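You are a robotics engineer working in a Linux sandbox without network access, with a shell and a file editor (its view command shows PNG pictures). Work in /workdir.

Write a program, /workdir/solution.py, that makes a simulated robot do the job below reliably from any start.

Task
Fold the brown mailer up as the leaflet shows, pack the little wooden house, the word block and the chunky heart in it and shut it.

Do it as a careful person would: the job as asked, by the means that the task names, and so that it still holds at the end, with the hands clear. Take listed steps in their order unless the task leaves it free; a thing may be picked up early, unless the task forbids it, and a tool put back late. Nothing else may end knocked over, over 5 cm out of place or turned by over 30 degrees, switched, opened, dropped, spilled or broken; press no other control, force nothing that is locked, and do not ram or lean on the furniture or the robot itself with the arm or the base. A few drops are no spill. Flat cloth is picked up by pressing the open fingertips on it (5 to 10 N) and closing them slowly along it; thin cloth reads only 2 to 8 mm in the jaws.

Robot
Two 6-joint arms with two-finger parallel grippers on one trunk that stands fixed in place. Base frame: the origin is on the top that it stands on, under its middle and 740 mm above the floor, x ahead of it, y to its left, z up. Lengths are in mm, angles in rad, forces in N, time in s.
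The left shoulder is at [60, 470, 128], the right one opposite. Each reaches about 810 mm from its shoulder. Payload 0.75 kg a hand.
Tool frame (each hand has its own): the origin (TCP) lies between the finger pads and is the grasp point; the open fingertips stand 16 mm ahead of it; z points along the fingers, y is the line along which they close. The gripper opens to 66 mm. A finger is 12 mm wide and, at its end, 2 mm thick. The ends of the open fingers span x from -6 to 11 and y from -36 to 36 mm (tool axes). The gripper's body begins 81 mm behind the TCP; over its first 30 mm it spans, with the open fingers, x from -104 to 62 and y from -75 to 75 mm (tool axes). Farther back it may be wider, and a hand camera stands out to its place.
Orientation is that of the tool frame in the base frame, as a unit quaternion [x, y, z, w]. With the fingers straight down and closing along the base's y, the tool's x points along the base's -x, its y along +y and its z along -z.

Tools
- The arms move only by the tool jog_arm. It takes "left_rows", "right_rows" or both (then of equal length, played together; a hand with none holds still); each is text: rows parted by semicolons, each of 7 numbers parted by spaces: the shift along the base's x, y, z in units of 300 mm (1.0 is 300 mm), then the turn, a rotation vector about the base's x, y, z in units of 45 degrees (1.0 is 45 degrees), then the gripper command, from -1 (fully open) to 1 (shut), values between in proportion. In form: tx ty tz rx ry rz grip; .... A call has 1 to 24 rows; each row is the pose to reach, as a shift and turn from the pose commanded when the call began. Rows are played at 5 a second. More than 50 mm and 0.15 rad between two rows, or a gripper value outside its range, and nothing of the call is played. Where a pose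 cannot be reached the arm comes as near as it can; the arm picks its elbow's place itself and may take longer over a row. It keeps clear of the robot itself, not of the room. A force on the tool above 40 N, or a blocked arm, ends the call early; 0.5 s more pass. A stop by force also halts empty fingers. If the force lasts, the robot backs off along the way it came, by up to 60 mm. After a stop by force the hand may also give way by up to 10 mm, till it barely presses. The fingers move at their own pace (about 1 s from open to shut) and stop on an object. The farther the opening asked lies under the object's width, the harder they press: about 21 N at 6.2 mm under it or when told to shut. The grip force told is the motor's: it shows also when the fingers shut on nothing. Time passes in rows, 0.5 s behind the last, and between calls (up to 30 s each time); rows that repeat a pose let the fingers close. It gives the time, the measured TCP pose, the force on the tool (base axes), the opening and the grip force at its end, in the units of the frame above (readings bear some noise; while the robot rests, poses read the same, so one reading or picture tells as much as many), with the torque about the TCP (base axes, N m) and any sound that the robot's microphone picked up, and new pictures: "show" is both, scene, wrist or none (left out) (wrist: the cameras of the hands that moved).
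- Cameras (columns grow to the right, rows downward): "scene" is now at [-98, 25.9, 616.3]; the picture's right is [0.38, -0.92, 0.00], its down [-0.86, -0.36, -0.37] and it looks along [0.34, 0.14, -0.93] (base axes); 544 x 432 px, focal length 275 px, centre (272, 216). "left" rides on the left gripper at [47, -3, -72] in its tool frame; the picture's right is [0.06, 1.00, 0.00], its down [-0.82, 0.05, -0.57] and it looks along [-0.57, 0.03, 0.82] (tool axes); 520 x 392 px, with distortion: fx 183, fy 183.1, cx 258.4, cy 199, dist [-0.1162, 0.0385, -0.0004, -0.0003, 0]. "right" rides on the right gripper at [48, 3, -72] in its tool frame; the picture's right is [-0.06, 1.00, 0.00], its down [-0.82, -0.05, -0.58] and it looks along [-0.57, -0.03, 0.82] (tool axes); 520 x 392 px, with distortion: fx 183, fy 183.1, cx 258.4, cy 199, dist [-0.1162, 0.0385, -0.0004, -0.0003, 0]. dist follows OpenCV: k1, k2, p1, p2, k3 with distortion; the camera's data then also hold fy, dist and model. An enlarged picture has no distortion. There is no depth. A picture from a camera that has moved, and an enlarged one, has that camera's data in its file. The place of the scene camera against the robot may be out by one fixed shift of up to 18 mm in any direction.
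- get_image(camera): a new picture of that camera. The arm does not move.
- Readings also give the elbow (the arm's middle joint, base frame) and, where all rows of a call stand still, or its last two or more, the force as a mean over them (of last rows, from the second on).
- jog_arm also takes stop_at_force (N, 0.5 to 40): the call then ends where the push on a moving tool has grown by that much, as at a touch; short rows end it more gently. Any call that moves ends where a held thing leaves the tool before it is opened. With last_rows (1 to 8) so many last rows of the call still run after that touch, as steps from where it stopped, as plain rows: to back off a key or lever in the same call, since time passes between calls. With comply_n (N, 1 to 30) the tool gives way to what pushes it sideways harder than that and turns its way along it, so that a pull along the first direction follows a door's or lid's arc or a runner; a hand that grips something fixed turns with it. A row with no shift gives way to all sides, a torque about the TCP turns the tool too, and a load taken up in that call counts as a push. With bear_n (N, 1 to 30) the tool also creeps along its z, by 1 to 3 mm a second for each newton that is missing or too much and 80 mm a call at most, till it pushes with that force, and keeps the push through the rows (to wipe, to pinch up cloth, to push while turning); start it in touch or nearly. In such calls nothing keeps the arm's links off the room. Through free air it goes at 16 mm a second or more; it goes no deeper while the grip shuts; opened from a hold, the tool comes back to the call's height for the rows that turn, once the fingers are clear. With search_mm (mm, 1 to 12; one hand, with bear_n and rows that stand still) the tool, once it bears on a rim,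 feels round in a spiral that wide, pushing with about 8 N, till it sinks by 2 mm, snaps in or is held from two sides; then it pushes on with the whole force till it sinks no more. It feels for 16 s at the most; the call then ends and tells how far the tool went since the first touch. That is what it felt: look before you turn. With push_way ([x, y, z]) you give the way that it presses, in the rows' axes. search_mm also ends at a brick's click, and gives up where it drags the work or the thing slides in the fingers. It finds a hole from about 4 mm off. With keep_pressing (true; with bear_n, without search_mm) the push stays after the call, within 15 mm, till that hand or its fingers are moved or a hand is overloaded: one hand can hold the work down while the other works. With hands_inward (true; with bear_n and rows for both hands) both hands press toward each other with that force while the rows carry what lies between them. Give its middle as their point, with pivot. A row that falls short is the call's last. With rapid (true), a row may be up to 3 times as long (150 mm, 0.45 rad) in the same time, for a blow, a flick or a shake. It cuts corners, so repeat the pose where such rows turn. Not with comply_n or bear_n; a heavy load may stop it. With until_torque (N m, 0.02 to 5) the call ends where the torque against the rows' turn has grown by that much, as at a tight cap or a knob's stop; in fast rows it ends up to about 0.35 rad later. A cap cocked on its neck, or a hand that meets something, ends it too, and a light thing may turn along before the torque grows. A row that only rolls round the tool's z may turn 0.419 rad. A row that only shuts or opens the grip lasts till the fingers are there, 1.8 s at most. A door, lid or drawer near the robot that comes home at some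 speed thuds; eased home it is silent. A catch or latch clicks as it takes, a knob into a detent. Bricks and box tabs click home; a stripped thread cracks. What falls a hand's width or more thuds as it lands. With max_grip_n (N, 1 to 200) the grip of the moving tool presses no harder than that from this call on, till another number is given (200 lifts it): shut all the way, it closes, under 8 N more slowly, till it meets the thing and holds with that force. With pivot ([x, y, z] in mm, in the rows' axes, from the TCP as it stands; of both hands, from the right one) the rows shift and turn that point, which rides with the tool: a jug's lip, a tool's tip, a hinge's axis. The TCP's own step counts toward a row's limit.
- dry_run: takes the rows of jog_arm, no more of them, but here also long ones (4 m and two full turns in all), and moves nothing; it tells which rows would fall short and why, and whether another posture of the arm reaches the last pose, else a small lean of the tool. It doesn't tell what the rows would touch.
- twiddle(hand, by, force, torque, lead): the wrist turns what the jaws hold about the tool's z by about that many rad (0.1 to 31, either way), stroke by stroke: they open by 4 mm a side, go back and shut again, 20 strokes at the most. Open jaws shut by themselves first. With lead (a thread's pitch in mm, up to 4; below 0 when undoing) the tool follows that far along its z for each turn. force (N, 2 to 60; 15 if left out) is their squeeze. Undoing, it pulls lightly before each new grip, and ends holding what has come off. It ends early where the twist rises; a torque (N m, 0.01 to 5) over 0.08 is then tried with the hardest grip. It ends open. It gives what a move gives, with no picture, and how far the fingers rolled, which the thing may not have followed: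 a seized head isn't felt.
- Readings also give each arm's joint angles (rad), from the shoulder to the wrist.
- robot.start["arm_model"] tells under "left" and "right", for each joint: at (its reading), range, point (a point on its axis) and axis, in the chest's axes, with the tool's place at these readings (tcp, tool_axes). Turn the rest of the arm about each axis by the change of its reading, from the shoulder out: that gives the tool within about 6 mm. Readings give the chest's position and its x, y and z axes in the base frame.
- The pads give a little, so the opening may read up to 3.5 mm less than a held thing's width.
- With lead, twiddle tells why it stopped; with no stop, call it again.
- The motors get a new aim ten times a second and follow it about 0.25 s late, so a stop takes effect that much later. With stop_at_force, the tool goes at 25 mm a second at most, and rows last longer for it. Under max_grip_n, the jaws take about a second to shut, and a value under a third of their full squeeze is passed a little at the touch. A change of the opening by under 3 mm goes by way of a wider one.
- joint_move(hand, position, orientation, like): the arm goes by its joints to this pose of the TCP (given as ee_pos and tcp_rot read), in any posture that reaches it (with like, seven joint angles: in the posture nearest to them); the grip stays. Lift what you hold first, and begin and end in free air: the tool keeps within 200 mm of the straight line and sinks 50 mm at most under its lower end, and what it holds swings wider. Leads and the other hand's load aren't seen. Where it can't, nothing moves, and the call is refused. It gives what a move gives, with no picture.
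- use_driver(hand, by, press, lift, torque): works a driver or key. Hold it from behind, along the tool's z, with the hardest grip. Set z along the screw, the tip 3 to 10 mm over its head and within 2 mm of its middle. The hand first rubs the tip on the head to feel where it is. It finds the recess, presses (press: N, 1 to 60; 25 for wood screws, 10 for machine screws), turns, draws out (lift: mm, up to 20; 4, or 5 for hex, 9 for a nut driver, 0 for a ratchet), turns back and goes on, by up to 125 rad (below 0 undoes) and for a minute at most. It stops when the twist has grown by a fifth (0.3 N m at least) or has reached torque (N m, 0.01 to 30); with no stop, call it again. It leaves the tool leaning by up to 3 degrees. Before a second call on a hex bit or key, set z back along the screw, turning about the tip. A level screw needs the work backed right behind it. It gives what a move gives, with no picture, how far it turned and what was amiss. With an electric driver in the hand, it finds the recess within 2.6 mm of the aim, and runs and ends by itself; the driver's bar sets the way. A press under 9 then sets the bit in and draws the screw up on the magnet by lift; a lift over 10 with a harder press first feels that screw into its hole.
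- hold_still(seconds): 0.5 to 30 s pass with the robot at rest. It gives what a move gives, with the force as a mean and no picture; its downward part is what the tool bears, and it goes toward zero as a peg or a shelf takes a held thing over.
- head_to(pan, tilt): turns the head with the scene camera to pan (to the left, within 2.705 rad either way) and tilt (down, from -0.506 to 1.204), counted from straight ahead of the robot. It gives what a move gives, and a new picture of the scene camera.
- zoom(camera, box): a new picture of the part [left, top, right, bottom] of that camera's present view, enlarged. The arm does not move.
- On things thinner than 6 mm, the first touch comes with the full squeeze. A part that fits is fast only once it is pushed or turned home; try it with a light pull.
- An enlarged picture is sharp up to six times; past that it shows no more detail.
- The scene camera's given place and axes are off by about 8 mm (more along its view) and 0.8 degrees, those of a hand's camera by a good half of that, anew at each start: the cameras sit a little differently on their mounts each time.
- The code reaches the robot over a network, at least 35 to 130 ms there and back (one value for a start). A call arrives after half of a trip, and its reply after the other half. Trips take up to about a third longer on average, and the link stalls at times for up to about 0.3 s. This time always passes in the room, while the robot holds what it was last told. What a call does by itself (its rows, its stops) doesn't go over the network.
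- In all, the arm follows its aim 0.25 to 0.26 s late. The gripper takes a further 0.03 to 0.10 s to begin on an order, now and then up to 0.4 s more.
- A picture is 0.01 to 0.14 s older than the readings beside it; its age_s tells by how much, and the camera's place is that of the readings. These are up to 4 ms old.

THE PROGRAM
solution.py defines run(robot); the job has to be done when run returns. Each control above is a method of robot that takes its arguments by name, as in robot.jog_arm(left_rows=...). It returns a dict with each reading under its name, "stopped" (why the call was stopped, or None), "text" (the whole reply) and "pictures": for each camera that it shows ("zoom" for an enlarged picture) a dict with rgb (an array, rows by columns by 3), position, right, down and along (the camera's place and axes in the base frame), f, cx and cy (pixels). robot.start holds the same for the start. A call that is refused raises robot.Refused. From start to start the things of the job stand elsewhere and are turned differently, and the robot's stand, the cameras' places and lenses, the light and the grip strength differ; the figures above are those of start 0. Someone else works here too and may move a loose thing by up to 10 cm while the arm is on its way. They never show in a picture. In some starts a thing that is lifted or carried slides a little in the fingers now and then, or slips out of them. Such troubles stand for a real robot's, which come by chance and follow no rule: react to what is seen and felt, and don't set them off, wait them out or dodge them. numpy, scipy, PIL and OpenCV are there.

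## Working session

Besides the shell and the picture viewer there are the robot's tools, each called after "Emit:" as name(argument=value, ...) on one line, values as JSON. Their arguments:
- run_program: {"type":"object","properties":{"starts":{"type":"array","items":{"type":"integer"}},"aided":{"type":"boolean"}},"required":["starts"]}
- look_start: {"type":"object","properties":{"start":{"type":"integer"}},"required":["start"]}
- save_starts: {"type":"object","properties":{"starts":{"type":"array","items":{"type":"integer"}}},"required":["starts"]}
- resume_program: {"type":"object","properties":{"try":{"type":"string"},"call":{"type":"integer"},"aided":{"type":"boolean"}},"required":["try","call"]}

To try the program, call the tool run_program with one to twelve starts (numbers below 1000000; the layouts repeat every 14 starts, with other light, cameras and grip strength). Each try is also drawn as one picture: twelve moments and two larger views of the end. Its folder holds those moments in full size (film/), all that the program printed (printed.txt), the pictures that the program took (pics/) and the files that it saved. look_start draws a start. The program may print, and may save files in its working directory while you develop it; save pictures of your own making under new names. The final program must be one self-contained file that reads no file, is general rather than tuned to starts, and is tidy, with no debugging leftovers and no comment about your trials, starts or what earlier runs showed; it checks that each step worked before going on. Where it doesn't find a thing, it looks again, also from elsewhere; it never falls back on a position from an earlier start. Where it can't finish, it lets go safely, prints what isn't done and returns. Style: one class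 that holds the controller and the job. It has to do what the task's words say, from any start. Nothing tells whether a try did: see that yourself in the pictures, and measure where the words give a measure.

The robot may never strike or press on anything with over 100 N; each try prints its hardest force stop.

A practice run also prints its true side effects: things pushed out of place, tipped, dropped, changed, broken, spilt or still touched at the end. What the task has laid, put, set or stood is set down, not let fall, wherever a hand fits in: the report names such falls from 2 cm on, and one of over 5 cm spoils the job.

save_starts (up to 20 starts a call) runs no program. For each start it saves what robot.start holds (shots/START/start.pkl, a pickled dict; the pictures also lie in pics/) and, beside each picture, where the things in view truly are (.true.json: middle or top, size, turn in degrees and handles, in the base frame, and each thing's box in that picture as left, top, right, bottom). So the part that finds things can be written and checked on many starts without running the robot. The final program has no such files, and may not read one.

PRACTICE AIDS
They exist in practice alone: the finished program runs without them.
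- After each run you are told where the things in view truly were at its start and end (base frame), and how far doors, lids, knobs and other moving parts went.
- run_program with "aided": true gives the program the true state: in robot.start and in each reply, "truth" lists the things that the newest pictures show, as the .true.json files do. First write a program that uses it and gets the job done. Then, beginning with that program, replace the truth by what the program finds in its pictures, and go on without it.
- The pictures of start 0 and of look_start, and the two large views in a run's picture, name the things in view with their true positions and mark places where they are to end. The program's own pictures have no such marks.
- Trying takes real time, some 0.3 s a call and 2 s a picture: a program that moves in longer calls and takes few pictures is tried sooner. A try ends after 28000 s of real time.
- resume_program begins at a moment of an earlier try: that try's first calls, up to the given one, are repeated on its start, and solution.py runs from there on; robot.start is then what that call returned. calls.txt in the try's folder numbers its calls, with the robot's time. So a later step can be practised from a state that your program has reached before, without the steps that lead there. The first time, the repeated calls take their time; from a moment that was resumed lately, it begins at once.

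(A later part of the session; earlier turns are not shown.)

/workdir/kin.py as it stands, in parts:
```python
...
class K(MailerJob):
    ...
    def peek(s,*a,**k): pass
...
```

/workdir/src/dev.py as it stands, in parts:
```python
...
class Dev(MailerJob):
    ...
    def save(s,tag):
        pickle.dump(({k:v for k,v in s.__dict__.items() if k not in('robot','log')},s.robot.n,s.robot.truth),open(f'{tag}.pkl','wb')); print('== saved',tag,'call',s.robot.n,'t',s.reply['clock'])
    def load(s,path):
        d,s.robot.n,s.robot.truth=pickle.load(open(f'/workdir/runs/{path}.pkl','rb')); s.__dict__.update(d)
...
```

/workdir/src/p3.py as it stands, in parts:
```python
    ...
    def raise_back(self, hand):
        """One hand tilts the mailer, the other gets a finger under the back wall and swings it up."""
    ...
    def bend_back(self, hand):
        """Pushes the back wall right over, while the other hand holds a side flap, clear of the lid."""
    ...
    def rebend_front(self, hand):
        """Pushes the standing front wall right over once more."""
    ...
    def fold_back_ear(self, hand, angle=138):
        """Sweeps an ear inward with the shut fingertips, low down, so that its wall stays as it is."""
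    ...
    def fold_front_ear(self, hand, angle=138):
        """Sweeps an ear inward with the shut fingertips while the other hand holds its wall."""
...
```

```bash
cd /workdir && cat src/p1.py src/p2.py
```

```text
class MailerJob:
    """The controller of the two arms, what they know of the mailer, and the job."""

    def __init__(self, robot):
        self.robot = robot
        self.reply = robot.start
        self.model = {h: self.read_model(robot.start['arm_model'][h]) for h in HANDS}
        self.offset = {h: np.zeros(6) for h in HANDS}
        self.mount = {h: np.zeros(6) for h in (*HANDS, 'scene')}
        self.bias = {h: np.zeros(6) for h in HANDS}
        self.slack = {h: np.zeros(6) for h in HANDS}
        self.aim = {h: self.joints(h) for h in HANDS}
        self.wanted = dict(self.aim)
        self.opening = {h: JAW for h in HANDS}
        self.view = robot.start['pictures']['scene']
        self.place = np.eye(4)
        self.angles = {name: 0.0 for name in PANELS}

    # Kinematics

    def read_model(self, model):
        chest = vec(*self.reply['chest position'])
        end = tool(chest + model['tcp'], model['tool_axes'][2], vec(*model['tool_axes'][1]))
        return {'at': np.array(model['at'])[JOINTS], 'range': np.array(model['range'])[JOINTS],
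                'point': np.array(model['point'])[JOINTS] + chest, 'axis': unit(np.array(model['axis'])[JOINTS]),
                'end': end @ rigid((0, 0, FINGER_END))}

    def forward(self, hand, q):
        """The hand's pose, the Jacobian and the joints' places."""
        model, pose, axes, points = self.model[hand], np.eye(4), [], []
        for axis, point, angle in zip(model['axis'], model['point'], q - model['at']):
            axes.append(pose[:3, :3] @ axis)
            points.append(apply(pose, point))
            pose = pose @ turn(axis, angle, point)
        pose, axes, points = pose @ model['end'], np.array(axes), np.array(points)
        return pose, np.vstack([np.cross(axes, pose[:3, 3] - points).T, axes.T]), points

    def inverse(self, hand, pose, q):
        weight = vec(1, 1, 1, 200, 200, 200)
        for _ in range(60):
            now, jacobian, _ = self.forward(hand, q)
            error, jacobian = between(now, pose) * weight, jacobian * weight[:, None]
            if np.linalg.norm(error) < 0.05:
                break
            step = np.linalg.solve(jacobian.T @ jacobian + 25 * np.eye(6), jacobian.T @ error)
            q = q + step * min(1, 0.3 / np.abs(step).max())
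        return q

    def posture(self, hand, poses):
        """How awkward a path is at best (over 1: not to be tried), and the joint angles that it begins with."""
        wrist = apply(poses[0], (0, 0, -216)) - self.model[hand]['point'][1]
        q = self.inverse(hand, poses[0], vec(-math.atan2(wrist[1], wrist[0]), 0, 1.6, 0, 1, 0))
        flipped = self.inverse(hand, poses[0], q * vec(1, 1, 1, 1, -1, 1) + vec(0, 0, 0, np.pi, 0, np.pi))
        starts = (np.array([q, flipped]) + np.pi) % (2 * np.pi) - np.pi
        return min(((self.strain(hand, poses, q), q) for q in starts), key=lambda choice: choice[0])

    def strain(self, hand, poses, q):
        """Grows near the joints' ends, with a straight wrist or elbow, near the mast and with the elbow far out."""
        limits, bend, worst = self.model[hand]['range'], np.sign(q[4]), 0
        for pose in poses:
            q = self.inverse(hand, pose, q)
            now, _, points = self.forward(hand, q)
            body = apply(pose, HAND_BODY)
            mast = np.linalg.norm(body[:, :2] - np.outer(body[:, 2], MAST_LEAN), axis=1) - HAND_GRAIN
            margins = (np.minimum(q - limits[:, 0], limits[:, 1] - q).min() / 0.1, bend * q[4] / 0.15, q[2] / 0.35,
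                       (mast.min() - MAST_RADIUS) / 20)
            worst = max(worst, 1 / max(min(margins), 1e-3), np.abs(between(now, pose)[:3]).max(),
                        (abs(points[2, 1]) - 490) / 30)
        return worst + (abs(q[3]) + abs(q[5])) / 50

    # Readings

    def read_pose(self, hand):
        x, y, z, w = self.reply[hand + '_tcp_rot']
        size = math.hypot(x, y, z)
        rotvec = vec(x, y, z) / max(size, 1e-9) * 2 * math.atan2(size, w)
        return rigid(self.reply[hand + '_ee_pos'], rotvec) @ rigid((0, 0, FINGER_END))

    def joints(self, hand):
        return self.inverse(hand, self.read_pose(hand), np.array(self.reply[hand + '_joint angles'])[JOINTS])

    def pose(self, hand):
        """Where the hand truly is."""
        return self.forward(hand, self.joints(hand) + self.offset[hand])[0]

    def goal(self, hand):
        """Where the hand was last sent."""
        return self.forward(hand, self.wanted[hand] + self.offset[hand])[0]

    def force(self, hand):
        return vec(*self.reply[hand + '_ft_force'])

    def width(self, hand):
        return self.reply[hand + '_width']

    # Motion

    def move(self, paths, opening=None, step=15, free=True, push=None):
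        """Leads one or both hands through lists of poses. Tells whether they went all the way.

        The joints' play is taken up in advance. A push is a force that the hand is to exert.
        """
        paths = {h: path if isinstance(path, list) else [path] for h, path in paths.items()}
        poses = {h: [self.goal(h)] for h in paths}
        for targets in zip(*paths.values()):
            moves = [between(poses[h][-1], target) for h, target in zip(paths, targets)]
            count = max(1, *(math.ceil(max(np.linalg.norm(m[:3]) / step, np.linalg.norm(m[3:]) / 0.07)) for m in moves))
            for h, m in zip(paths, moves):
                start = poses[h][-1]
                poses[h] += [shifted(start, m[:3] * i / count, m[3:] * i / count) for i in range(1, count + 1)]
        aims = {h: self.lead(h, poses[h][1:], free, (push or {}).get(h)) for h in paths}
        self.opening.update(opening or {})
        if not self.follow(aims):
            return False
        for h in paths if free else ():
            self.bias[h] += 0.6 * (self.wanted[h] - self.joints(h))
        return True

    def follow(self, aims):
        """Plays lists of joint commands, in rows that are short enough."""
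        rows = [np.array([self.aim[h] for h in aims])]
        for row in np.stack(list(aims.values()), 1):
            size = (np.abs(row - rows[-1]) @ vec(1.7, 1.7, 1.3, 1, 1, 1)).max()
            rows += list(np.linspace(rows[-1], row, 2 + int(size / 0.12))[1:])
        return all(self.play(dict(zip(aims, np.stack(rows[first:first + 24], 1)))) for first in range(1, len(rows), 24))

    def lead(self, hand, poses, free, push):
        """The joint commands that bring the hand to these poses."""
        aims, before = [], self.joints(hand) if free else self.wanted[hand]
        for pose in poses:
            q = self.inverse(hand, pose, self.wanted[hand] + self.offset[hand]) - self.offset[hand]
            aims.append(self.allow_for(hand, q, q - before, push(pose) if callable(push) else push))
            before = q
        return aims

    def allow_for(self, hand, q, change, push=None):
        """The command under which the joints come to rest at q, for all their sag and play."""
        pose, jacobian, points = self.forward(hand, q)
        weights = ((points[1] + points[2]) / 2, (points[2] + points[4]) / 2, apply(pose, (0, 0, -130)))
        load = np.array([sum(np.cross(UP, weight - points[i]) @ jacobian[3:, i] for weight in weights[i // 2:])
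                         for i in range(6)])
        self.slack[hand] = np.clip(self.slack[hand] + change / 0.005, -1, 1)
        self.wanted[hand] = q
        aim = q + self.bias[hand] - JOINT_SAG_BY_LOAD * load + (JOINT_PLAY + JOINT_PLAY_BY_LOAD * abs(load)) * self.slack[hand]
        return aim if push is None else aim + jacobian[:3].T @ push / JOINT_STIFFNESS

    def play(self, aims):
        rows = {}
        for hand, path in aims.items():
            start, *ends = (self.forward(hand, q)[0] @ rigid((0, 0, -FINGER_END)) for q in [self.aim[hand], *path])
            scale, grip = np.repeat([300, np.pi / 4], 3), 1 - 2 * self.opening[hand] / JAW
            rows[hand + '_rows'] = ';'.join(' '.join(f'{v:.5f}' for v in (*between(start, end) / scale, grip)) for end in ends)
            self.aim[hand] = path[-1]
        self.reply = self.robot.jog_arm(**rows)
        if not self.reply['stopped'] and not any(words in self.reply['text'] for words in ('out of reach', 'stopped in')):
            return True
        for hand in HANDS if self.reply['stopped'] else aims:
            self.aim[hand] = self.wanted[hand] = self.joints(hand)
            self.slack[hand] = np.zeros(6)
        return False

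    def settle(self, *hands, within=1.5):
        """Corrects free hands until they are where they were sent."""
        for _ in range(3):
            off = [h for h in hands if np.linalg.norm(between(self.pose(h), self.goal(h))[:3]) > within]
            if not off:
                return True
            self.move({h: self.goal(h) for h in off})
        return False

    def swing_to(self, hand, poses):
        """Takes a hand through free air, by its joints, to the start of a path."""
        q, before = self.posture(hand, poses)[1] - self.offset[hand], self.wanted[hand]
        self.bias[hand] = np.zeros(6)
        q = self.allow_for(hand, q, q - before)
        if min(q[4] * np.sign(before[4]), abs(before[4])) > 0.2:
            return self.follow({hand: [q]})
        target = self.forward(hand, q)[0] @ rigid((0, 0, -FINGER_END))
        rotvec = between(np.eye(4), target)[3:]
        angle = np.linalg.norm(rotvec)
        self.reply = self.robot.joint_move(
            hand=hand, position=target[:3, 3].tolist(), like=np.insert(q, 2, 0).tolist(),
            orientation=[*(rotvec / angle * math.sin(angle / 2)).tolist(), math.cos(angle / 2)])
        self.aim[hand] = q
        if self.reply['stopped']:
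            for h in HANDS:
                self.aim[h] = self.wanted[h] = self.joints(h)
            return False
        return True

    def grip(self, hand, opening):
        self.opening[hand] = opening
        self.play({hand: [self.aim[hand]] * 2})

    def park(self, hand):
        side = HANDS[hand]
        return self.swing_to(hand, [tool(vec(270, side * 370, 200), vec(0, 0, -1), vec(0.45 * side, 1, 0))])

    # The mailer's shape

    def frames(self, angles=None, place=None):
        """The poses that carry each panel from the flat blank to where it is."""
        angles = {**self.angles, **(angles or {})}
        frames = {None: self.place if place is None else place}
        for name, panel in PANELS.items():
            frames[name] = frames[panel['parent']] @ turn(panel['axis'], math.radians(angles[name]), panel['crease'])
        del frames[None]
        return frames

    def on_panel(self, name, angle, reach, along=0, off=0):
        """A point on a panel's outer face, or off it, when the panel stands at this angle."""
        panel = PANELS[name]
        point = panel['crease'] + panel['out'] * reach + np.abs(panel['axis']) * along - UP * (CARD / 2 + off)
        return apply(self.frames({name: angle})[name], point)

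    def at(self, *point):
        return apply(self.place, point)

    def way(self, *direction):
        return self.place[:3, :3] @ direction

    # Pictures

    def corrected(self, shot, mount=None, offset=None):
        """A picture's camera, freed of the errors of its mount and of the joints."""
        name, picture, q = shot
        mount = self.mount[name] if mount is None else mount
        if name == 'scene':
            head = np.vstack([np.column_stack([q[k] for k in ('right', 'down', 'along', 'position')]), [0, 0, 0, 1]])
            return carried(picture, head @ rigid(mount[:3], mount[3:]) @ np.linalg.inv(head))
        read = self.forward(name, q)[0]
        true = self.forward(name, q + (self.offset[name] if offset is None else offset))[0]
        lens = rigid((47, 0, -88))
        return carried(picture, true @ lens @ rigid(mount[:3], mount[3:]) @ np.linalg.inv(read @ lens))

    def hand_shot(self, hand):
        self.reply = self.robot.hold_still(seconds=0.5)
        return hand, self.robot.get_image(camera=hand)['pictures'][hand], self.joints(hand)

    def face(self, point):
        pan = math.atan2(point[1], point[0] + 110)
        tilt = min(1.2, math.atan2(620 - point[2], math.hypot(point[0] + 95, point[1])))
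        self.reply = self.robot.head_to(pan=pan, tilt=tilt)
        self.view = self.reply['pictures']['scene']
        return 'scene', self.view, self.view

    def scene_shot(self, point, reach):
        """An enlarged picture of what lies within reach of a point."""
        camera = self.corrected(('scene', self.view, self.view))
        size = vec(*self.view['rgb'].shape[1::-1])
        half = size / size[1] * min(size[1] / 2, camera['f'] * reach / ((point - camera['position']) @ camera['along']))
        middle = np.clip(project(camera, point), half, size - half)
        box = np.r_[middle - half, middle + half].round().astype(int).tolist()
        return 'scene', self.robot.zoom(camera='scene', box=box)['pictures']['zoom'], self.view

    @staticmethod
    def from_above(camera, middle, reach, grain, height=0):
        """The picture laid on a level plane: rows run along x, columns along y."""
        steps = np.arange(-reach, reach + 1e-6, grain)
        x, y = np.meshgrid(middle[0] + steps, middle[1] + steps, indexing='ij')
        points = np.stack([x, y, np.full_like(x, height)], -1)
        uv = project(camera, points).astype(np.float32) - 0.5
        return cv2.remap(camera['rgb'], uv[..., 0], uv[..., 1], cv2.INTER_LINEAR).astype(np.float32), points

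    def find_blank(self, camera):
        """Searches the table for the brown shape of the flat blank. Tells how well it matches."""
        grain, reach = 4, 280
        rgb, points = self.from_above(camera, (150, 0), 600, grain)
        lit = rgb.sum(2) > 120
        warmth = np.log((rgb[..., 0] + 5) / (rgb[..., 2] + 5))
        table = np.percentile(warmth[lit & (np.abs(points[..., 0] - 120) < 150)], 40)
        brown = (np.clip((warmth - table - 0.12) / 0.15, 0, 1) * lit).astype(np.float32)
        best = (-1, None)
        for yaw in np.radians(np.arange(0, 360, 3)):
            shape = np.zeros((2 * reach // grain + 1,) * 2, np.uint8)
            for panel in PANELS.values():
                corners = (panel['outline'] @ rigid(rotvec=UP * yaw)[:2, :2].T + reach) / grain
                cv2.fillPoly(shape, [corners[:, ::-1].round().astype(np.int32)], 1)
            inner, outer = (change(shape, np.ones((13, 13), np.uint8)).astype(np.float32) for change in (cv2.erode, cv2.dilate))
            pattern = (shape - 0.7 * inner) / (shape - 0.7 * inner).sum() - (outer - shape) / (outer - shape).sum()
            _, score, _, (column, row) = cv2.minMaxLoc(cv2.matchTemplate(brown, pattern, cv2.TM_CCORR))
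            if score > best[0]:
                best = (score, rigid(points[row + reach // grain, column + reach // grain], UP * yaw))
        self.place = best[1]
        return best[0]

    # Calibration on the flat blank

    def match_blank(self, camera):
        """Finds the flat blank's rim in a picture: points on the blank, their pixels and the rim's normals there."""
        flat, outward = EDGE_POINT[~EDGE_JOINED], EDGE_NORMAL[~EDGE_JOINED]
        points, outward = apply(self.place, flat), outward @ self.place[:3, :3].T
        rgb = camera['rgb'].astype(float)
        warmth, size = rgb[..., 0] - rgb[..., 2], vec(*rgb.shape[1::-1])
        box = np.ones((7, 7), np.uint8)
        dark = cv2.dilate(cv2.morphologyEx((rgb.sum(2) < 170).astype(np.uint8), cv2.MORPH_OPEN, box), box)

        def nudged(x):
            return carried(camera, rigid(x[:3]) @ turn(x[3:], 1 / 200, camera['position']))

        x = np.zeros(6)
        for span in (24, 24, 16, 10, 6, 4, 3, 3):
            now = nudged(x)
            uv = project(now, points)
            normal = unit((project(now, points + np.cross(UP, outward)) - uv)[:, ::-1] * (1, -1) + 1e-9)
            normal *= np.sign(((project(now, points + outward) - uv) * normal).sum(1))[:, None]
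            steps = np.arange(-span, span + 0.1, 0.5)
            lines = np.moveaxis(uv[:, None] + normal[:, None] * steps[:, None] - 0.5, -1, 0)[::-1]
            values = map_coordinates(gaussian_filter(warmth, max(0.5, span / 14)), lines, order=1, mode='nearest')
            fall = (values[:, :-2] - values[:, 2:]) * (1 - map_coordinates(dark, lines[..., 1:-1], order=0, mode='nearest'))
            where, height = peak(fall, steps[1:-1], span)
            seen = ((unit(points - now['position']) @ now['along'] > 0.45) & (height > (2.5 if span > 8 else 5))
                    & (np.abs(uv - size / 2) < size / 2 - 5).all(1))
            if seen.sum() < 40:
                return None
            pixels, normal = (uv + normal * where[:, None])[seen], normal[seen]
            fit = least_squares(lambda x: np.r_[((project(nudged(x), points[seen]) - pixels) * normal).sum(1), x * 0.02],
                                x, loss='cauchy', f_scale=max(0.4, span / 7))
            x = fit.x
        good = np.abs(fit.fun[:-6]) < 0.8
        return (flat[seen][good], pixels[good], normal[good]) if good.sum() > 60 and good.mean() > 0.6 else None

    def adjust(self, matches):
        """Fits the blank's place, the cameras' mounts and the joints' offsets to the matched rims."""
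        spread = np.r_[50, 50, 0.2, np.tile(np.repeat([6, 0.012], 3), 3), np.full(12, 0.025)]
        place = self.place

        def unpack(x):
            x = x * spread
            return (shifted(place, (x[0], x[1], 0), UP * x[2]), dict(zip(self.mount, x[3:21].reshape(3, 6))),
                    dict(zip(HANDS, x[21:].reshape(2, 6))))

        def errors(x):
            blank, mount, offset = unpack(x)
            return np.concatenate([
                ((project(self.corrected(shot, mount[shot[0]], offset.get(shot[0])), apply(blank, flat)) - pixels) * normal).sum(1)
                * min(1, 500 / shot[1]['f']) for shot, (flat, pixels, normal) in matches] + [x * 2])

        fit = least_squares(errors, np.zeros(len(spread)), loss='soft_l1')
        self.place, self.mount, self.offset = unpack(fit.x)
        return np.array([np.sqrt(np.mean(part ** 2)) for part in np.split(fit.fun, np.cumsum([len(m[0]) for _, m in matches]))[:-1]])

    def calibration_poses(self, hand):
        side = HANDS[hand]
        middle = vec(np.clip(self.place[0, 3], 190, 250), np.clip(self.place[1, 3], -60, 60), 0)
        for point, along, housing in (((20, 110, 110), (0, -0.1), (0, -1)), ((60, 30, 80), (-0.6, 0), (-1, -0.3)),
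                                      ((90, 70, 70), (0, 0), (-1, 0)), ((0, -20, 90), (-0.3, 0.3), (1, -0.2)),
                                      ((-10, 130, 70), (0.4, -0.5), (1, -0.5)), ((0, 170, 70), (-0.3, -0.4), (-0.2, -1)),
                                      ((40, -40, 80), (0, -0.5), (-1, 0)), ((10, 40, 150), (0.1, 0.2), (0.3, -1))):
            flip = vec(1, side, 1)
            along = vec(*along, -1) * flip
            yield tool(middle + point * flip, along, np.cross(vec(*housing, 0) * flip, along))

    def calibrate(self):
        for hand in sorted(HANDS, key=lambda h: abs(self.pose(h)[1, 3])):
            self.park(hand)
        if self.find_blank(self.corrected(self.face(vec(150, 0, 0)))) < 0.3:
            raise Failed('the flat mailer was not found')
        self.face(self.at(0, 0, 0))
        shots = [self.scene_shot(self.at(0, 50, 0), 250)]
        for hand in HANDS:
            for pose in self.calibration_poses(hand):
                if self.posture(hand, [pose])[0] < 1 and self.swing_to(hand, [pose]):
                    shots.append(self.hand_shot(hand))
            self.park(hand)
        matches = [(shot, self.match_blank(self.corrected(shot))) for shot in shots]
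        self.note([(s[0][0], m and len(m[0])) for s, m in matches])
        matches = [m for m in matches if m[1]]
        self.note(self.adjust(matches))
```

```bash
cd /workdir && cat src/p3.py src/dev.py src/x.py; cat mk.sh last.sh kin.py t.py
```

```text
    # Moves that the folds are made of

    def note(self, *a):
        print(*a)

    def side_of(self, hand):
        """The side of the mailer that faces this hand's arm."""
        return HANDS[hand] if self.place[1, 0] > 0 else -HANDS[hand]

    def hand_for(self, side):
        return next(h for h in HANDS if self.side_of(h) == side)

    @staticmethod
    def other(hand):
        return next(h for h in HANDS if h != hand)

    def clearance(self, hand, poses, angles=None):
        """The least gap between the hand's body and the table, the other hand and the mailer."""
        body = np.concatenate([apply(pose, HAND_BODY) for pose in poses])
        gaps = [body[:, 2], cdist(body, apply(self.goal(self.other(hand)), HAND_BODY)).min(1) - HAND_GRAIN]
        for name, frame in self.frames(angles).items():
            local = apply(np.linalg.inv(frame), body)
            outline = PANELS[name]['outline']
            sides = unit(np.roll(outline, -1, 0) - outline)[:, ::-1] * (1, -1)
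            beside = (local[:, :2] @ sides.T - (sides * outline).sum(1)).max(1)
            gaps.append(np.hypot(np.maximum(beside, 0), local[:, 2] - CARD / 2))
        self.why = (['table', 'hand'] + list(PANELS))[np.argmin(np.min(gaps, 1))], int(np.argmin(np.min(gaps, 0)) // len(HAND_BODY))
        return np.min(gaps) - HAND_GRAIN

    def easiest(self, hand, *paths, angles=None):
        """The first of the paths that is easy and clear enough, with either finger in the lead."""
        options = [option for path in paths for option in (path, [pose @ turn(UP, np.pi) for pose in path])]
        costs = []
        for option in options:
            costs.append(max(self.posture(hand, option)[0], 1 - self.clearance(hand, option, angles) / 25))
            if len(costs) % 2 == 0 and min(costs) < 0.6:
                break
        best = int(np.argmin(costs))
        self.note('    easiest', hand,  ' '.join(('*' if i == best else '') + f'{min(9, self.posture(hand, o)[0]):.1f}/{self.clearance(hand, o, angles):.0f}' + (f':{short(self.why[0])}@{self.why[1]}' if self.clearance(hand, o, angles) < 10 else '') for i, o in enumerate(options[:len(costs)])))
        if costs[best] > 1.8:
            raise Failed(f'the {hand} hand cannot reach its work')
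        return options[best]

    def arrive(self, hand, path, opening):
        """Comes down from free air on the start of a path."""
        above = shifted(path[0], UP * max(10, 130 - path[0][2, 3]))
        self.opening[hand] = opening
        self.swing_to(hand, [above, *path])
        self.move({hand: path[0]})
        self.settle(hand)

    def leave(self, hand):
        """Lifts a hand from its work and takes it aside."""
        pose = self.goal(hand)
        self.move({hand: shifted(pose, UP * max(10, 130 - pose[2, 3]))}, free=False)
        self.park(hand)

    def press(self, hand, force, gap):
        """Lowers a hand across a small gap and has it bear on what is beneath."""
        self.move({hand: shifted(self.goal(hand), -UP * (gap + 2))}, step=3, free=False, push={hand: -UP * 2})
        self.bear({hand: -UP * force})

    def bear(self, pushes):
        """Makes hands that are in touch push with these forces."""
        aims = {}
        for hand, push in pushes.items():
            q = self.joints(hand)
            self.slack[hand] = np.clip(self.forward(hand, q)[1][:3].T @ push / JOINT_STIFFNESS / 0.004, -1, 1)
            aims[hand] = np.linspace(self.aim[hand], self.allow_for(hand, q, 0, push), 4)[1:]
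        return self.play(aims)

    def dwell(self, seconds=8):
        """Gives a crease the time to take its set."""
        self.reply = self.robot.hold_still(seconds=seconds)

    def lean(self, side, yaw, pitch):
        """A way for the fingers to point: from one side of the mailer, or round from its back by yaw, and down."""
        yaw, pitch = np.radians([yaw, pitch])
        return self.way(-side * math.cos(yaw) * math.cos(pitch), -math.sin(yaw) * math.cos(pitch), -math.sin(pitch))

    def hold_down(self, hand, x, y, yaw=0, pitches=(58, 66, 75), force=13, angles=None):
        ways = [self.lean(self.side_of(hand), yaw, pitch) for pitch in pitches]
        paths = [[tool(self.at(x, y, CARD + 8), way, closing)] for way in ways for closing in (UP, np.cross(UP, way))]
        self.arrive(hand, self.easiest(hand, *paths, angles=angles), 0)
        self.press(hand, force, 8)

    @staticmethod
    def lower_finger(points, pointing, opening):
        """The poses that lead the lower finger's end through these points."""
        upward = unit(UP - pointing * pointing[2])
        return [tool(point + upward * opening / 2, pointing, upward) for point in points]

    def as_held(self, hand, path):
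        """The path with the same finger in the lead as the hand has now."""
        return path if path[0][:3, 1] @ self.goal(hand)[:3, 1] > 0 else [pose @ turn(UP, np.pi) for pose in path]

    def towards_crease(self, name, pitch):
        return -self.way(*PANELS[name]['out']) * math.cos(math.radians(pitch)) - UP * math.sin(math.radians(pitch))

    def scoop(self, hand, name, length, along, push=11, opening=36):
        """Creases a flat panel: a fingertip on the table bears on its cut edge and lifts it by friction."""
        arc = [(0, length + 7, -7), (0, length + 7, 2), *((a, length, 0) for a in range(0, 41, 8))]
        points = [self.on_panel(name, angle, reach, along, off) for angle, reach, off in arc]
        path = self.easiest(hand, *(self.lower_finger(points, self.towards_crease(name, pitch), opening) for pitch in (50, 58, 66)))
        out, crease = self.way(*PANELS[name]['out']), self.on_panel(name, 0, 0, along) + path[0][:3, 3] - points[0]
        self.arrive(hand, path, opening)
        self.move({hand: path[1]}, step=3, free=False, push={hand: -UP * 3})
        table = self.pose(hand)[2, 3] - path[2][2, 3]
        path = [shifted(pose, UP * table) for pose in path]
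        self.move({hand: path[2]}, step=3, free=False, push={hand: -out * 2 - UP * 4})
        self.bear({hand: -out * push - UP * 2, self.other(hand): out * push * 0.5 - UP * 13})
        path = [shifted(pose, self.goal(hand)[:3, 3] - path[2][:3, 3]) for pose in path]
        self.move({hand: path[3:]}, step=3, free=False, push={hand: lambda pose: push * unit(crease - pose[:3, 3])})
        self.dwell(2); self.peek('scooped', adopt=False)
        self.move({hand: shifted(self.goal(hand), out * 30 + UP * 10)}, step=8, free=False)

    def bend_front(self, hand, along, opening=36):
        """Gets a finger under the creased front wall, pushes it right over and lets it come back."""
        name = ('wall', FRONT)
        now, pointing = self.angles[name], self.goal(hand)[:3, 2]

        def path(*places):
            points = [np.maximum(self.on_panel(name, angle, reach, along, off), (-np.inf, -np.inf, 2.5)) for angle, reach, off in places]
            return self.as_held(hand, self.lower_finger(points, pointing, opening))

        self.move({hand: path((now, 66, 7))})
        self.move({hand: path((now, 50, 5), *((a, 44, 0) for a in np.linspace(max(now, 40), 146, 8)))}, step=6, free=False)
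        self.dwell(); self.peek('over', adopt=False)
        self.move({hand: path(*((a, 44, 0) for a in np.linspace(146, 70, 5)), (70, 50, 20))}, step=10, free=False)

    def pinch_poses(self, side, x, lean):
        """The hand above the front wall, and with the wall between its fingers."""
        name = ('wall', FRONT)
        frame, lean = self.frames()[name], math.radians(lean)
        pointing = frame[:3, :3] @ vec(-side * math.sin(lean), math.cos(lean), 0)
        return [tool(self.on_panel(name, self.angles[name], reach, x, -CARD / 2), pointing, frame[:3, 2]) for reach in (70, 28)]

    def take_hold(self, hand, path):
        self.arrive(hand, path, 40)
        self.move({hand: path[1]})
        self.grip(hand, 0)

    def carrying(self, pose, places):
        """The poses of a hand that holds the mailer as it goes through these places."""
        return [place @ np.linalg.inv(self.place) @ pose for place in places]

    def let_go(self, hand):
        self.grip(hand, 36)
        pose = self.goal(hand)
        self.move({hand: shifted(pose, -pose[:3, 2] * 45)}, free=False)
        self.leave(hand)

    def turn_mailer(self, middle, yaw):
        """Draws the mailer by its front wall to where its lid can rise, and turns its front to the robot."""
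        now = math.atan2(self.place[1, 0], self.place[0, 0])
        places = [rigid(middle, UP * a) for a in np.linspace(now, now + (yaw - now + 1) % (2 * np.pi) - 1, 13)]
        hand = 'right'
        path = self.pinch_poses(1, 0, 0)
        path = self.easiest(hand, path + self.carrying(path[1], places), angles=None)
        self.take_hold(hand, path)
        self.move({hand: [shifted(pose, UP * 2) for pose in path[2:]] + path[-1:]}, step=10)
        self.place = places[-1]
        self.let_go(hand)

    def tilted(self, side, angle, fulcrum):
        """The mailer's place with one side raised."""
        return self.place @ turn(vec(0, -side, 0), math.radians(angle), vec(-side * fulcrum, 0, 0))

    def raise_back(self, hand):
        """One hand tilts the mailer, the other gets a finger under the back wall and swings it up."""
        name, side, helper = ('wall', BACK), self.side_of(hand), self.other(hand)
        pointing, x = self.lean(side, 0, 28), side * 68

        def poses(*places):
            result = []
            for angle, along, off in places:
                inward = self.frames({name: angle})[name][:3, 2]
                inward = unit(inward - pointing * (pointing @ inward))
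                result.append(tool(self.on_panel(name, angle, 48, along, off) + inward * JAW / 2, pointing, inward))
            return result

        path = self.easiest(hand, poses((0, side * 165, -14), (0, x, -10), *((a, x, 0) for a in np.linspace(15, 118, 8))))
        grasps = [self.pinch_poses(-side, side * 20, lean) for lean in (25, 10)]
        grasp = self.easiest(helper, *(g + self.carrying(g[1], [self.tilted(side, 13, 130)]) for g in grasps))
        self.take_hold(helper, grasp)
        self.move({helper: grasp[2]}, step=6); self.peek('tilted', adopt=False)
        self.arrive(hand, path, JAW)
        self.move({hand: path[1]}, step=10); self.peek('under', adopt=False)
        self.move({helper: grasp[1]}, step=6)
        self.let_go(helper); self.peek('down', adopt=False)
        self.hold_down(helper, -side * 10, -5, yaw=-20, pitches=(50, 58), angles={name: 100})
        self.move({hand: path[2:]}, step=8, free=False)
        self.dwell(); self.peek('up', adopt=False)
        self.move({hand: path[:4:-1] + [shifted(path[5], self.way(side * 100, 0, 30))]}, step=10, free=False)
        self.leave(hand)
        self.leave(helper)
        self.angles[name] = 48

    def bend_back(self, hand):
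        """Pushes the back wall right over, while the other hand holds a side flap, clear of the lid."""
        name, side, helper = ('wall', BACK), self.side_of(hand), self.other(hand)
        now, x = self.angles[name], -side * 40
        self.hold_down(helper, -side * 118, -22, pitches=(48, 55), force=16, angles={name: 135})
        paths = []
        for yaw in (50, 42):
            arc = [tool(self.on_panel(name, a, 45, x), self.lean(side, yaw, np.interp(a, (70, 130), (27, 55))), UP)
                   for a in np.linspace(max(now, 55), 146, 9)]
            paths.append([shifted(arc[0], self.way(*shift)) for shift in ((side * 170, 90, 5), (0, 90, 5))] + arc)
        path = self.easiest(hand, *paths, angles={name: 135})
        self.arrive(hand, path, 0)
        self.move({hand: path[1]})
        self.move({hand: path[2:5]}, step=6, free=False); self.peek('behind', adopt=False)
        self.move({hand: path[5:]}, step=6, free=False)
        self.bear({hand: self.frames({name: 135})[name][:3, 2] * 7})
        self.dwell(); self.peek('over', adopt=False)
        self.move({hand: path[:2:-1] + path[1::-1]}, step=10, free=False)
        self.leave(hand)
        self.leave(helper)
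        self.angles[name] = 78

    def rebend_front(self, hand):
        """Pushes the standing front wall right over once more."""
        name, side, helper = ('wall', FRONT), self.side_of(hand), self.other(hand)
        now, x = self.angles[name], side * 45
        self.hold_down(helper, 0, 8, yaw=-5, pitches=(50, 58), angles={name: 135})
        places = [(now, 15), *((a, 0) for a in np.linspace(now, 146, 6))]
        ways = [self.lean(side, yaw, pitch) for yaw, pitch in ((-55, 55), (-40, 50), (-25, 45))]
        path = self.easiest(hand, *([tool(self.on_panel(name, a, 45, x, off), way, closing) for a, off in places]
                                    for way in ways for closing in (UP, np.cross(UP, way))), angles={name: 135})
        self.arrive(hand, path, 0)
        self.move({hand: path[1:]}, step=6, free=False)
        self.bear({hand: self.frames({name: 135})[name][:3, 2] * 7})
        self.dwell(); self.peek('over', adopt=False)
        self.move({hand: path[::-1]}, step=10, free=False)
        self.leave(hand)
        self.leave(helper)
        self.angles[name] = 80

    def ear_point(self, name, angle, reach, height, off):
        """A point by an ear's outer face, with its wall all but upright."""
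        wall = PANELS[name]['parent']
        point = PANELS[name]['crease'] + vec(name[1] * reach, wall[1] * (52.5 + height), -CARD / 2 - off)
        return apply(self.frames({wall: 85, name: angle})[name], point)

    def fold_back_ear(self, hand, angle=138):
        """Sweeps an ear inward with the shut fingertips, low down, so that its wall stays as it is."""
        side, helper = self.side_of(hand), self.other(hand)
        name = ('ear', side, BACK)
        now = self.angles[name]
        self.hold_down(helper, -side * 25, 0, yaw=-10, pitches=(50, 58))
        arc = [(now, 22), *((a, 3) for a in np.linspace(now, angle, 10))]
        ways = [self.lean(side, np.interp(a, (20, 70, 125), (15, -15, -80)), np.interp(a, (20, 70), (55, 60))) for a, _ in arc]
        points = [self.ear_point(name, a, 40, 18, off) for a, off in arc]
        path = self.easiest(hand, *([tool(p, way, np.cross(UP, way) if level else UP) for p, way in zip(points, ways)] for level in (0, 1)),
                            angles={name: 90})
        path = [shifted(path[0], self.way(side * 50, 0, 0))] + path
        self.arrive(hand, path, 0)
        self.move({hand: path[1]})
        self.move({hand: path[2:6]}, step=6, free=False); self.peek('half', adopt=False)
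        self.move({hand: path[6:]}, step=6, free=False)
        self.dwell(); self.peek('ear', adopt=False)
        self.move({hand: path[:6:-1] + [shifted(path[7], self.way(side * 35, -10, 10))]}, step=10, free=False)
        self.leave(hand)
        self.leave(helper)
        self.angles[name] = 80

    def hold_front(self, hand, x, angle=88):
        """Pinches the front wall, sets it upright and presses it on the table."""
        name = ('wall', FRONT)
        upright = self.frames({name: angle})[name] @ np.linalg.inv(self.frames()[name])
        grasps = [self.pinch_poses(self.side_of(hand), x, lean) for lean in (30, 20, 10)]
        grasp = self.easiest(hand, *(g + [upright @ g[1]] for g in grasps))
        self.take_hold(hand, grasp)
        self.press(hand, 8, 0)
        self.move({hand: upright @ self.goal(hand)}, free=False, push={hand: -UP * 8})
        self.angles[name] = angle

    def fold_front_ear(self, hand, angle=138):
        """Sweeps an ear inward with the shut fingertips while the other hand holds its wall."""
        side, helper = self.side_of(hand), self.other(hand)
        name = ('ear', side, FRONT)
        now = self.angles[name]
        self.hold_front(helper, -side * 30, 84); self.peek('held', adopt=False)
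        arc = [(now, 20), *((a, 5) for a in np.linspace(now, angle, 10))]
        points = [self.ear_point(name, a, 38, 30, off) for a, off in arc]
        ways = [self.lean(side, 0, pitch) for pitch in (85, 75)]
        path = self.easiest(hand, *([tool(p, way, self.way(*closing)) for p in points] for way in ways for closing in ((1, 0, 0), (0, 1, 0))),
                            angles={name: 90})
        self.arrive(hand, path, 0)
        self.move({hand: path[1:]}, step=6, free=False)
        self.dwell(); self.peek('ear', adopt=False)
        self.move({hand: path[:5:-1] + [shifted(path[6], self.way(side * 30, 0, 10))]}, step=10, free=False)
        self.leave(hand)
        self.let_go(helper)
        self.angles[name] = 80

import pickle, os
np.set_printoptions(precision=1, suppress=True, linewidth=220)
NAMES={'front wall':('wall',-1),'back wall':('wall',1),'lid':'lid','tuck flap':'tuck'}
for _n,_s in (('left',-1),('right',1)):
    NAMES.update({f'{_n} outer wall':('outer',_s),f'{_n} wall top':('top',_s),f'{_n} inner wall':('inner',_s),f'{_n} front ear':('ear',_s,-1),f'{_n} back ear':('ear',_s,1),f'{_n} lid wing':('wing',_s)})
def short(n):
    if isinstance(n,str): return n
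    if n[0]=='wall': return 'FW' if n[1]<0 else 'BW'
    return n[0][0]+('+' if n[1]>0 else '-')+('' if len(n)<3 else 'f' if n[2]<0 else 'b')
class Proxy:
    def __init__(s,r): s._r=r; s.n=0; s.start=r.start; s.Refused=r.Refused; s.truth={}; s.fresh=[]; s.take(r.start)
    def take(s,rep):
        if rep.get('truth'):
            new=[t['name'].replace('brown mailer ','') for t in rep['truth']]; s.fresh=s.fresh+new
            s.truth.update(zip(new,rep['truth']))
    def __getattr__(s,k):
        def f(**kw):
            s.n+=1
            try: rep=getattr(s._r,k)(**kw)
            except s.Refused as e: print('REFUSED',s.n,k,str(e)[:300]); raise
            open('replies.txt','a').write(f'--- {s.n} {k} {kw}\n'+rep['text']+'\n')
            if rep.get('pictures'): s.take(rep)
            for l in rep['text'].split('\n'):
                if not l.startswith(('stops so far','clock','left_','right_','chest','head pan','left joints allow','right joints allow')) and k in('jog_arm','joint_move','hold_still'): print('   >>',s.n,l[:260])
            if rep.get('stopped'): print('   STOP',s.n,str(rep['stopped'])[:160])
            return rep
        return f
class Dev(MailerJob):
    gauge=np.eye(4)
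    def __init__(s,robot):
        s.log=[]; s.robot=Proxy(robot)
        if 'scene' in robot.start.get('pictures',{}) and robot.start['clock']<1: super().__init__(s.robot)
    def save(s,tag):
        pickle.dump(({k:v for k,v in s.__dict__.items() if k not in('robot','log')},s.robot.n,s.robot.truth),open(f'{tag}.pkl','wb')); print('== saved',tag,'call',s.robot.n,'t',s.reply['clock'])
    def load(s,path):
        d,s.robot.n,s.robot.truth=pickle.load(open(f'/workdir/runs/{path}.pkl','rb')); s.__dict__.update(d)
    def true_place(s):
        T=s.robot.truth; t=T['brown mailer']; yaw=np.radians(t['yaw']); P=rigid((*t['centre'][:2],0),UP*yaw)
        L={'front wall':(0,-52.5),'back wall':(0,52.5),'left outer wall':(-90.7,0),'right outer wall':(90.7,0)}
        ks=[k for k in L if k in s.robot.fresh]
        if len(ks)>1:
            a=np.array([L[k] for k in ks]+[(0,0)]); b=np.array([T[k]['pivot'][:2] for k in ks]+[t['centre'][:2]])
            r=least_squares(lambda x:np.r_[(a@rigid(rotvec=UP*x[2])[:2,:2].T+x[:2]-b).ravel(),(x[2]-yaw)*57],[*t['centre'][:2],yaw]).x
            P=rigid((r[0],r[1],0),UP*r[2])
        return P
    def true_angles(s): return {NAMES[k]:t['now'] for k,t in s.robot.truth.items() if k in NAMES and k in s.robot.fresh}
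    def set_gauge(s): s.gauge=s.place@np.linalg.inv(s.true_place()); e=between(s.true_place(),s.place); print('gauge',e[:3],np.degrees(e[5]))
    def peek(s,tag='',point=(0,20,50),reach=170,adopt=True,hands=()):
        s.robot.fresh=[]; shots=[s.hand_shot(h) for h in hands]+[s.scene_shot(s.at(*point),reach)]
        P=s.gauge@s.true_place(); e=between(s.place,P); A=s.true_angles(); t=s.robot.truth['brown mailer']
        print(f"#{s.robot.n} {tag}: moved",s.place[:3,:3].T@e[:3],f"{np.degrees(e[5]):.1f} z{t['centre'][2]:.0f} tilt{t['tilt']}",' '.join(f'{short(k)}={v:.0f}' for k,v in sorted(A.items(),key=lambda kv:short(kv[0])) if abs(v)>1.5))
        s.log.append((tag,[s.corrected(x) for x in shots],P,A,{h:(s.pose(h),s.width(h)) for h in HANDS},list(s.robot.fresh)))
        if adopt: s.place=P; s.angles.update(A)
    def show(s,*hands):
        for h in hands:
            I=np.linalg.inv(s.place); e=between(s.goal(h),s.pose(h))
            print(f'    {h[0]} tip',apply(I,s.pose(h)[:3,3]),'err',I[:3,:3]@e[:3],'F',I[:3,:3]@s.force(h),'w',s.width(h),'q',np.degrees(s.joints(h)).round().astype(int))
def run(robot):
    j=Dev(robot)
    try: experiment(j)
    finally:
        if j.log: pickle.dump(j.log,open('log.pkl','wb'))
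def experiment(j):
    j.load('030_start2/raised'); self=j; j.angles[('wall',1)]=48
    j.bend_back('right'); j.peek('rest'); j.save('back')
    j.rebend_front('right'); j.peek('rest'); j.save('walls')
    j.hold_down('left',-20,0)
    j.fold_ear('right',FRONT); j.peek('rest')
    j.fold_ear('right',BACK); j.leave('left'); j.peek('rest'); j.save('ears')
#!/bin/bash
cd /workdir; cat src/p0.py src/p1.py src/p2.py src/p3.py src/dev.py src/x.py > solution.py; python3 -c "import solution"
#!/bin/bash
# last.sh run n cols [skip]: montage of the last n pictures
cd /workdir; python3 mont.py v/a.png ${3:-3} $(ls runs/$1/pics/*.png | head -n -${4:-0} | tail -$2)
"""Offline reach / clearance tester: runs steps without the robot."""
import pickle, numpy as np, solution as S
from solution import *
class R:
    start=pickle.load(open('/workdir/shots/2/start.pkl','rb'))
    class Refused(Exception): pass
class K(MailerJob):
    def __init__(s,x=215,y=-40,yaw=-90,**ang):
        s.q=None; super().__init__(R); s.q=1; s.place=rigid((x,y,0),UP*np.radians(yaw))
        for k,v in ang.items(): s.angles[[n for n in PANELS if short(n).replace('+','p').replace('-','m')==k][0]]=v
        for h in HANDS: s.park(h)
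    def joints(s,h): return s.wanted[h] if s.q else super().joints(h)
    def play(s,aims):
        for h,p in aims.items(): s.aim[h]=p[-1]
        return True
    def swing_to(s,h,poses):
        s.aim[h]=s.wanted[h]=s.posture(h,poses)[1]; s.check(h); return True
    def check(s,h):
        l=s.model[h]['range']; q=s.wanted[h]
        if np.minimum(q-l[:,0],l[:,1]-q).min()<0.05: print('      !limit',h,np.degrees(q).round())
    def move(s,paths,*a,**k):
        r=super().move(paths,*a,**k)
        for h in paths: s.check(h)
        return r
    def dwell(s,*a): pass
    def peek(s,*a,**k): pass
    def show(s,*a): pass
    def do(s,name,*a,**k):
        print(name,a)
        try: getattr(s,name)(*a,**k)
        except Failed as e: print('   FAILED',e)
        for h in HANDS: s.park(h)
from kin import *
for x,y in ((215,-40),(195,-70)):
    print('=====',x,y)
    j=K(x,y,FW=77)
    j.do('raise_back','right'); j.angles[('wall',1)]=55; j.do('bend_back','right'); j.do('rebend_front','right')
    for h in HANDS: j.do('fold_back_ear',h)
    for h in HANDS: j.do('fold_front_ear',h)
```

```bash
cd /workdir && cat > src/x.py <<'EOF'
def experiment(j):
    j.load('029_start2/turned'); self=j
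    j.raise_back('right'); j.peek('rest'); j.save('raised')
    j.bend_back('right'); j.peek('rest'); j.save('back')
    j.rebend_front('right'); j.peek('rest'); j.save('walls')
    j.fold_back_ear('right'); j.peek('rest')
    j.fold_back_ear('left'); j.peek('rest'); j.save('bears')
    j.fold_front_ear('right'); j.peek('rest')
    j.fold_front_ear('left'); j.peek('rest'); j.save('ears')
EOF
./mk.sh
```

```text
(no output)
```

Emit:
resume_program(try="029_start2", call=101, aided=true)

```text
start 2: the program crashed; ended at 692 s after 152 calls; force stops 5, the hardest at 48 N; side effects: none; picture: runs/032_start2/film.png
truly, at the start (base frame, mm): brown mailer middle [222.0, -42.0, 2.0], turned 91.0 degrees; little wooden house middle [217.0, 343.0, 13.0], turned -102.0 degrees; brown mailer inside top [218.0, -42.0, 3.0], turned 91.0 degrees; word block middle [209.0, 264.0, 13.0], turned 169.0 degrees; chunky heart middle [225.0, 424.0, 13.0], turned -178.0 degrees; brown mailer front wall middle [303.0, -41.0, 2.0], turned to 0.0 degrees (shut 90.0, open 0.0); brown mailer right front ear middle [300.0, 70.0, 2.0], turned to -0.0 degrees (shut 90.0, open 0.0); brown mailer right outer wall middle [221.0, 78.0, 2.0], turned to -0.0 degrees (shut 90.0, open 0.0); brown mailer right wall top middle [220.0, 110.0, 2.0], turned to 0.0 degrees (shut 90.0, open 0.0); brown mailer right inner wall middle [220.0, 141.0, 2.0], turned to 0.0 degrees (shut 90.0, open 0.0); brown mailer left front ear middle [303.0, -151.0, 2.0], turned to -0.0 degrees (shut 90.0, open 0.0); brown mailer back wall middle [141.0, -43.0, 2.0], turned to -0.0 degrees (shut 90.0, open 0.0); brown mailer right back ear middle [141.0, 68.0, 2.0], turned to 0.0 degrees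 (shut 90.0, open 0.0); brown mailer left outer wall middle [224.0, -161.0, 2.0], turned to -0.0 degrees (shut 90.0, open 0.0); brown mailer left wall top middle [224.0, -193.0, 2.0], turned to 0.0 degrees (shut 90.0, open 0.0); brown mailer left back ear middle [144.0, -153.0, 2.0], turned to 0.0 degrees (shut 90.0, open 0.0)
truly, at the end (base frame, mm): brown mailer middle [292.0, -120.0, 2.0], turned -94.0 degrees; little wooden house middle [217.0, 343.0, 13.0], turned -102.0 degrees; brown mailer inside top [296.0, -121.0, 3.0], turned -94.0 degrees; word block middle [209.0, 264.0, 13.0], turned 169.0 degrees; chunky heart middle [225.0, 424.0, 13.0], turned -178.0 degrees; brown mailer right lid wing middle [290.0, -221.0, 68.0], turned to -1.2 degrees (shut 90.0, open 0.0); order tray middle [217.0, 343.0, 8.0], turned 174.0 degrees; brown mailer right inner wall middle [281.0, -303.0, 2.0], turned to 0.4 degrees (shut 90.0, open 0.0); brown mailer right wall top middle [282.0, -271.0, 2.0], turned to 0.5 degrees (shut 90.0, open 0.0); brown mailer right back ear middle [332.0, -232.0, 29.0], turned to 16.5 degrees (shut 90.0, open 0.0); brown mailer right outer wall middle [285.0, -240.0, 2.0], turned to 0.0 degrees (shut 90.0, open 0.0); brown mailer right front ear middle [207.0, -225.0, 10.0], turned to 0.3 degrees (shut 90.0, open 0.0); brown mailer tuck flap middle [224.0, -116.0, 88.0], turned to -16.4 degrees (shut 90.0, open 0.0); brown mailer lid middle [296.0, -121.0, 67.0], turned to 81.9 degrees (shut 90.0, open 0.0); brown mailer back wall middle [345.0, -124.0, 30.0], turned to 88.0 degrees (shut 90.0, open 0.0); brown mailer front wall middle [213.0, -115.0, 11.0], turned to 18.7 degrees (shut 90.0, open 0.0)
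truly, parts that move: brown mailer front wall turns from 90 (shut) to 0 (open) degrees: 0 at the start, 0 to 88.6 on the way, 18.7 at the end; brown mailer right front ear turns from 90 (shut) to 0 (open) degrees: -0 at the start, -0 to 0.3 on the way, 0.3 at the end; brown mailer right outer wall turns from 90 (shut) to 0 (open) degrees: -0 at the start, -2.2 to 0.6 on the way, 0 at the end; brown mailer right wall top turns from 90 (shut) to 0 (open) degrees: 0 at the start, 0 to 2 on the way, 0.5 at the end; brown mailer right inner wall turns from 90 (shut) to 0 (open) degrees: 0 at the start, 0 to 0.8 on the way, 0.4 at the end; brown mailer left front ear turns from 90 (shut) to 0 (open) degrees: -0 at the start, -0.7 to 1.3 on the way, 0.5 at the end; brown mailer back wall turns from 90 (shut) to 0 (open) degrees: -0 at the start, -0.2 to 139.6 on the way, 88 at the end; brown mailer right back ear turns from 90 (shut) to 0 (open) degrees: 0 at the start, -7.2 to 35.9 on the way, 16.5 at the end
n row 3 (right hand): the force on the tool passed its limit at 40 N (the readings are from after the stop); the commanded pose is now the measured one
#212 ear: moved [-1.5 10.7  0. ] -6.1 z2 tilt0 BW=94 e+b=34 lid=115 tuck=-26 w+=-4 w-=2
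#225 rest: moved [-72.2  32.4   0. ] -18.1 z2 tilt0 BW=88 e+b=17 lid=82
    easiest right 8.6/-6:tuck@0 9.0/-5:lid@0 9.0/-10:w+@0 8.5/-10:w+@0 0.7/-10:w+@0 0.7/-10:w+@0 *0.7/-8:w+@0 9.0/-8:w+@0
   >> 229 stopped in row 1 (right hand): the force on the tool passed its limit at 40 N (the readings are from after the stop); the commanded pose is now the measured one
   STOP 229 stopped in row 1 (right hand): the force on the tool passed its limit at 40 N (the readings are from after the stop); the commanded pose is now the measured one
    easiest left 9.0/-3:tuck@10 *0.4/-3:tuck@10 0.4/-6:tuck@10 9.0/3:tuck@10
#238 half: moved [-6.7  2.7  0. ] 1.9 z2 tilt0 BW=98 e+b=17 e-b=19 lid=114 tuck=-32
   >> 240 stopped in row 14 (right hand): the force on the tool passed its limit at 44 N (the readings are from after the stop); the commanded pose is now the measured one
   STOP 240 stopped in row 14 (right hand): the force on the tool passed its limit at 44 N (the readings are from after the stop); the commanded pose is now the measured on
#242 ear: moved [-5.2  3.5  0. ] 1.3 z2 tilt0 BW=96 e+b=16 e-b=27 lid=115 tuck=-27
#253 rest: moved [63.9 21.8  0. ] 14.1 z2 tilt0 BW=88 FW=19 e+b=16 lid=82 tuck=-16
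== saved bears call 253 t 692.3
    easiest left 9.0/-30:table@1 9.0/-30:table@1 9.0/-27:table@1 9.0/-27:table@1 *9.0/-25:table@1 9.0/-25:table@1
Traceback (most recent call last):
  File "solution.py", line 911, in run
    try: experiment(j)
         ~~~~~~~~~~^^^
  File "solution.py", line 921, in experiment
    j.fold_front_ear('right'); j.peek('rest')
    ~~~~~~~~~~~~~~~~^^^^^^^^^
  File "solution.py", line 838, in fold_front_ear
    self.hold_front(helper, -side * 30, 84); self.peek('held', adopt=False)
    ~~~~~~~~~~~~~~~^^^^^^^^^^^^^^^^^^^^^^^^
  File "solution.py", line 827, in hold_front
    grasp = self.easiest(hand, *(g + [upright @ g[1]] for g in grasps))
  File "solution.py", line 596, in easiest
    raise Failed(f'the {hand} hand cannot reach its work')
<run_path>.Failed: the left hand cannot reach its work
```

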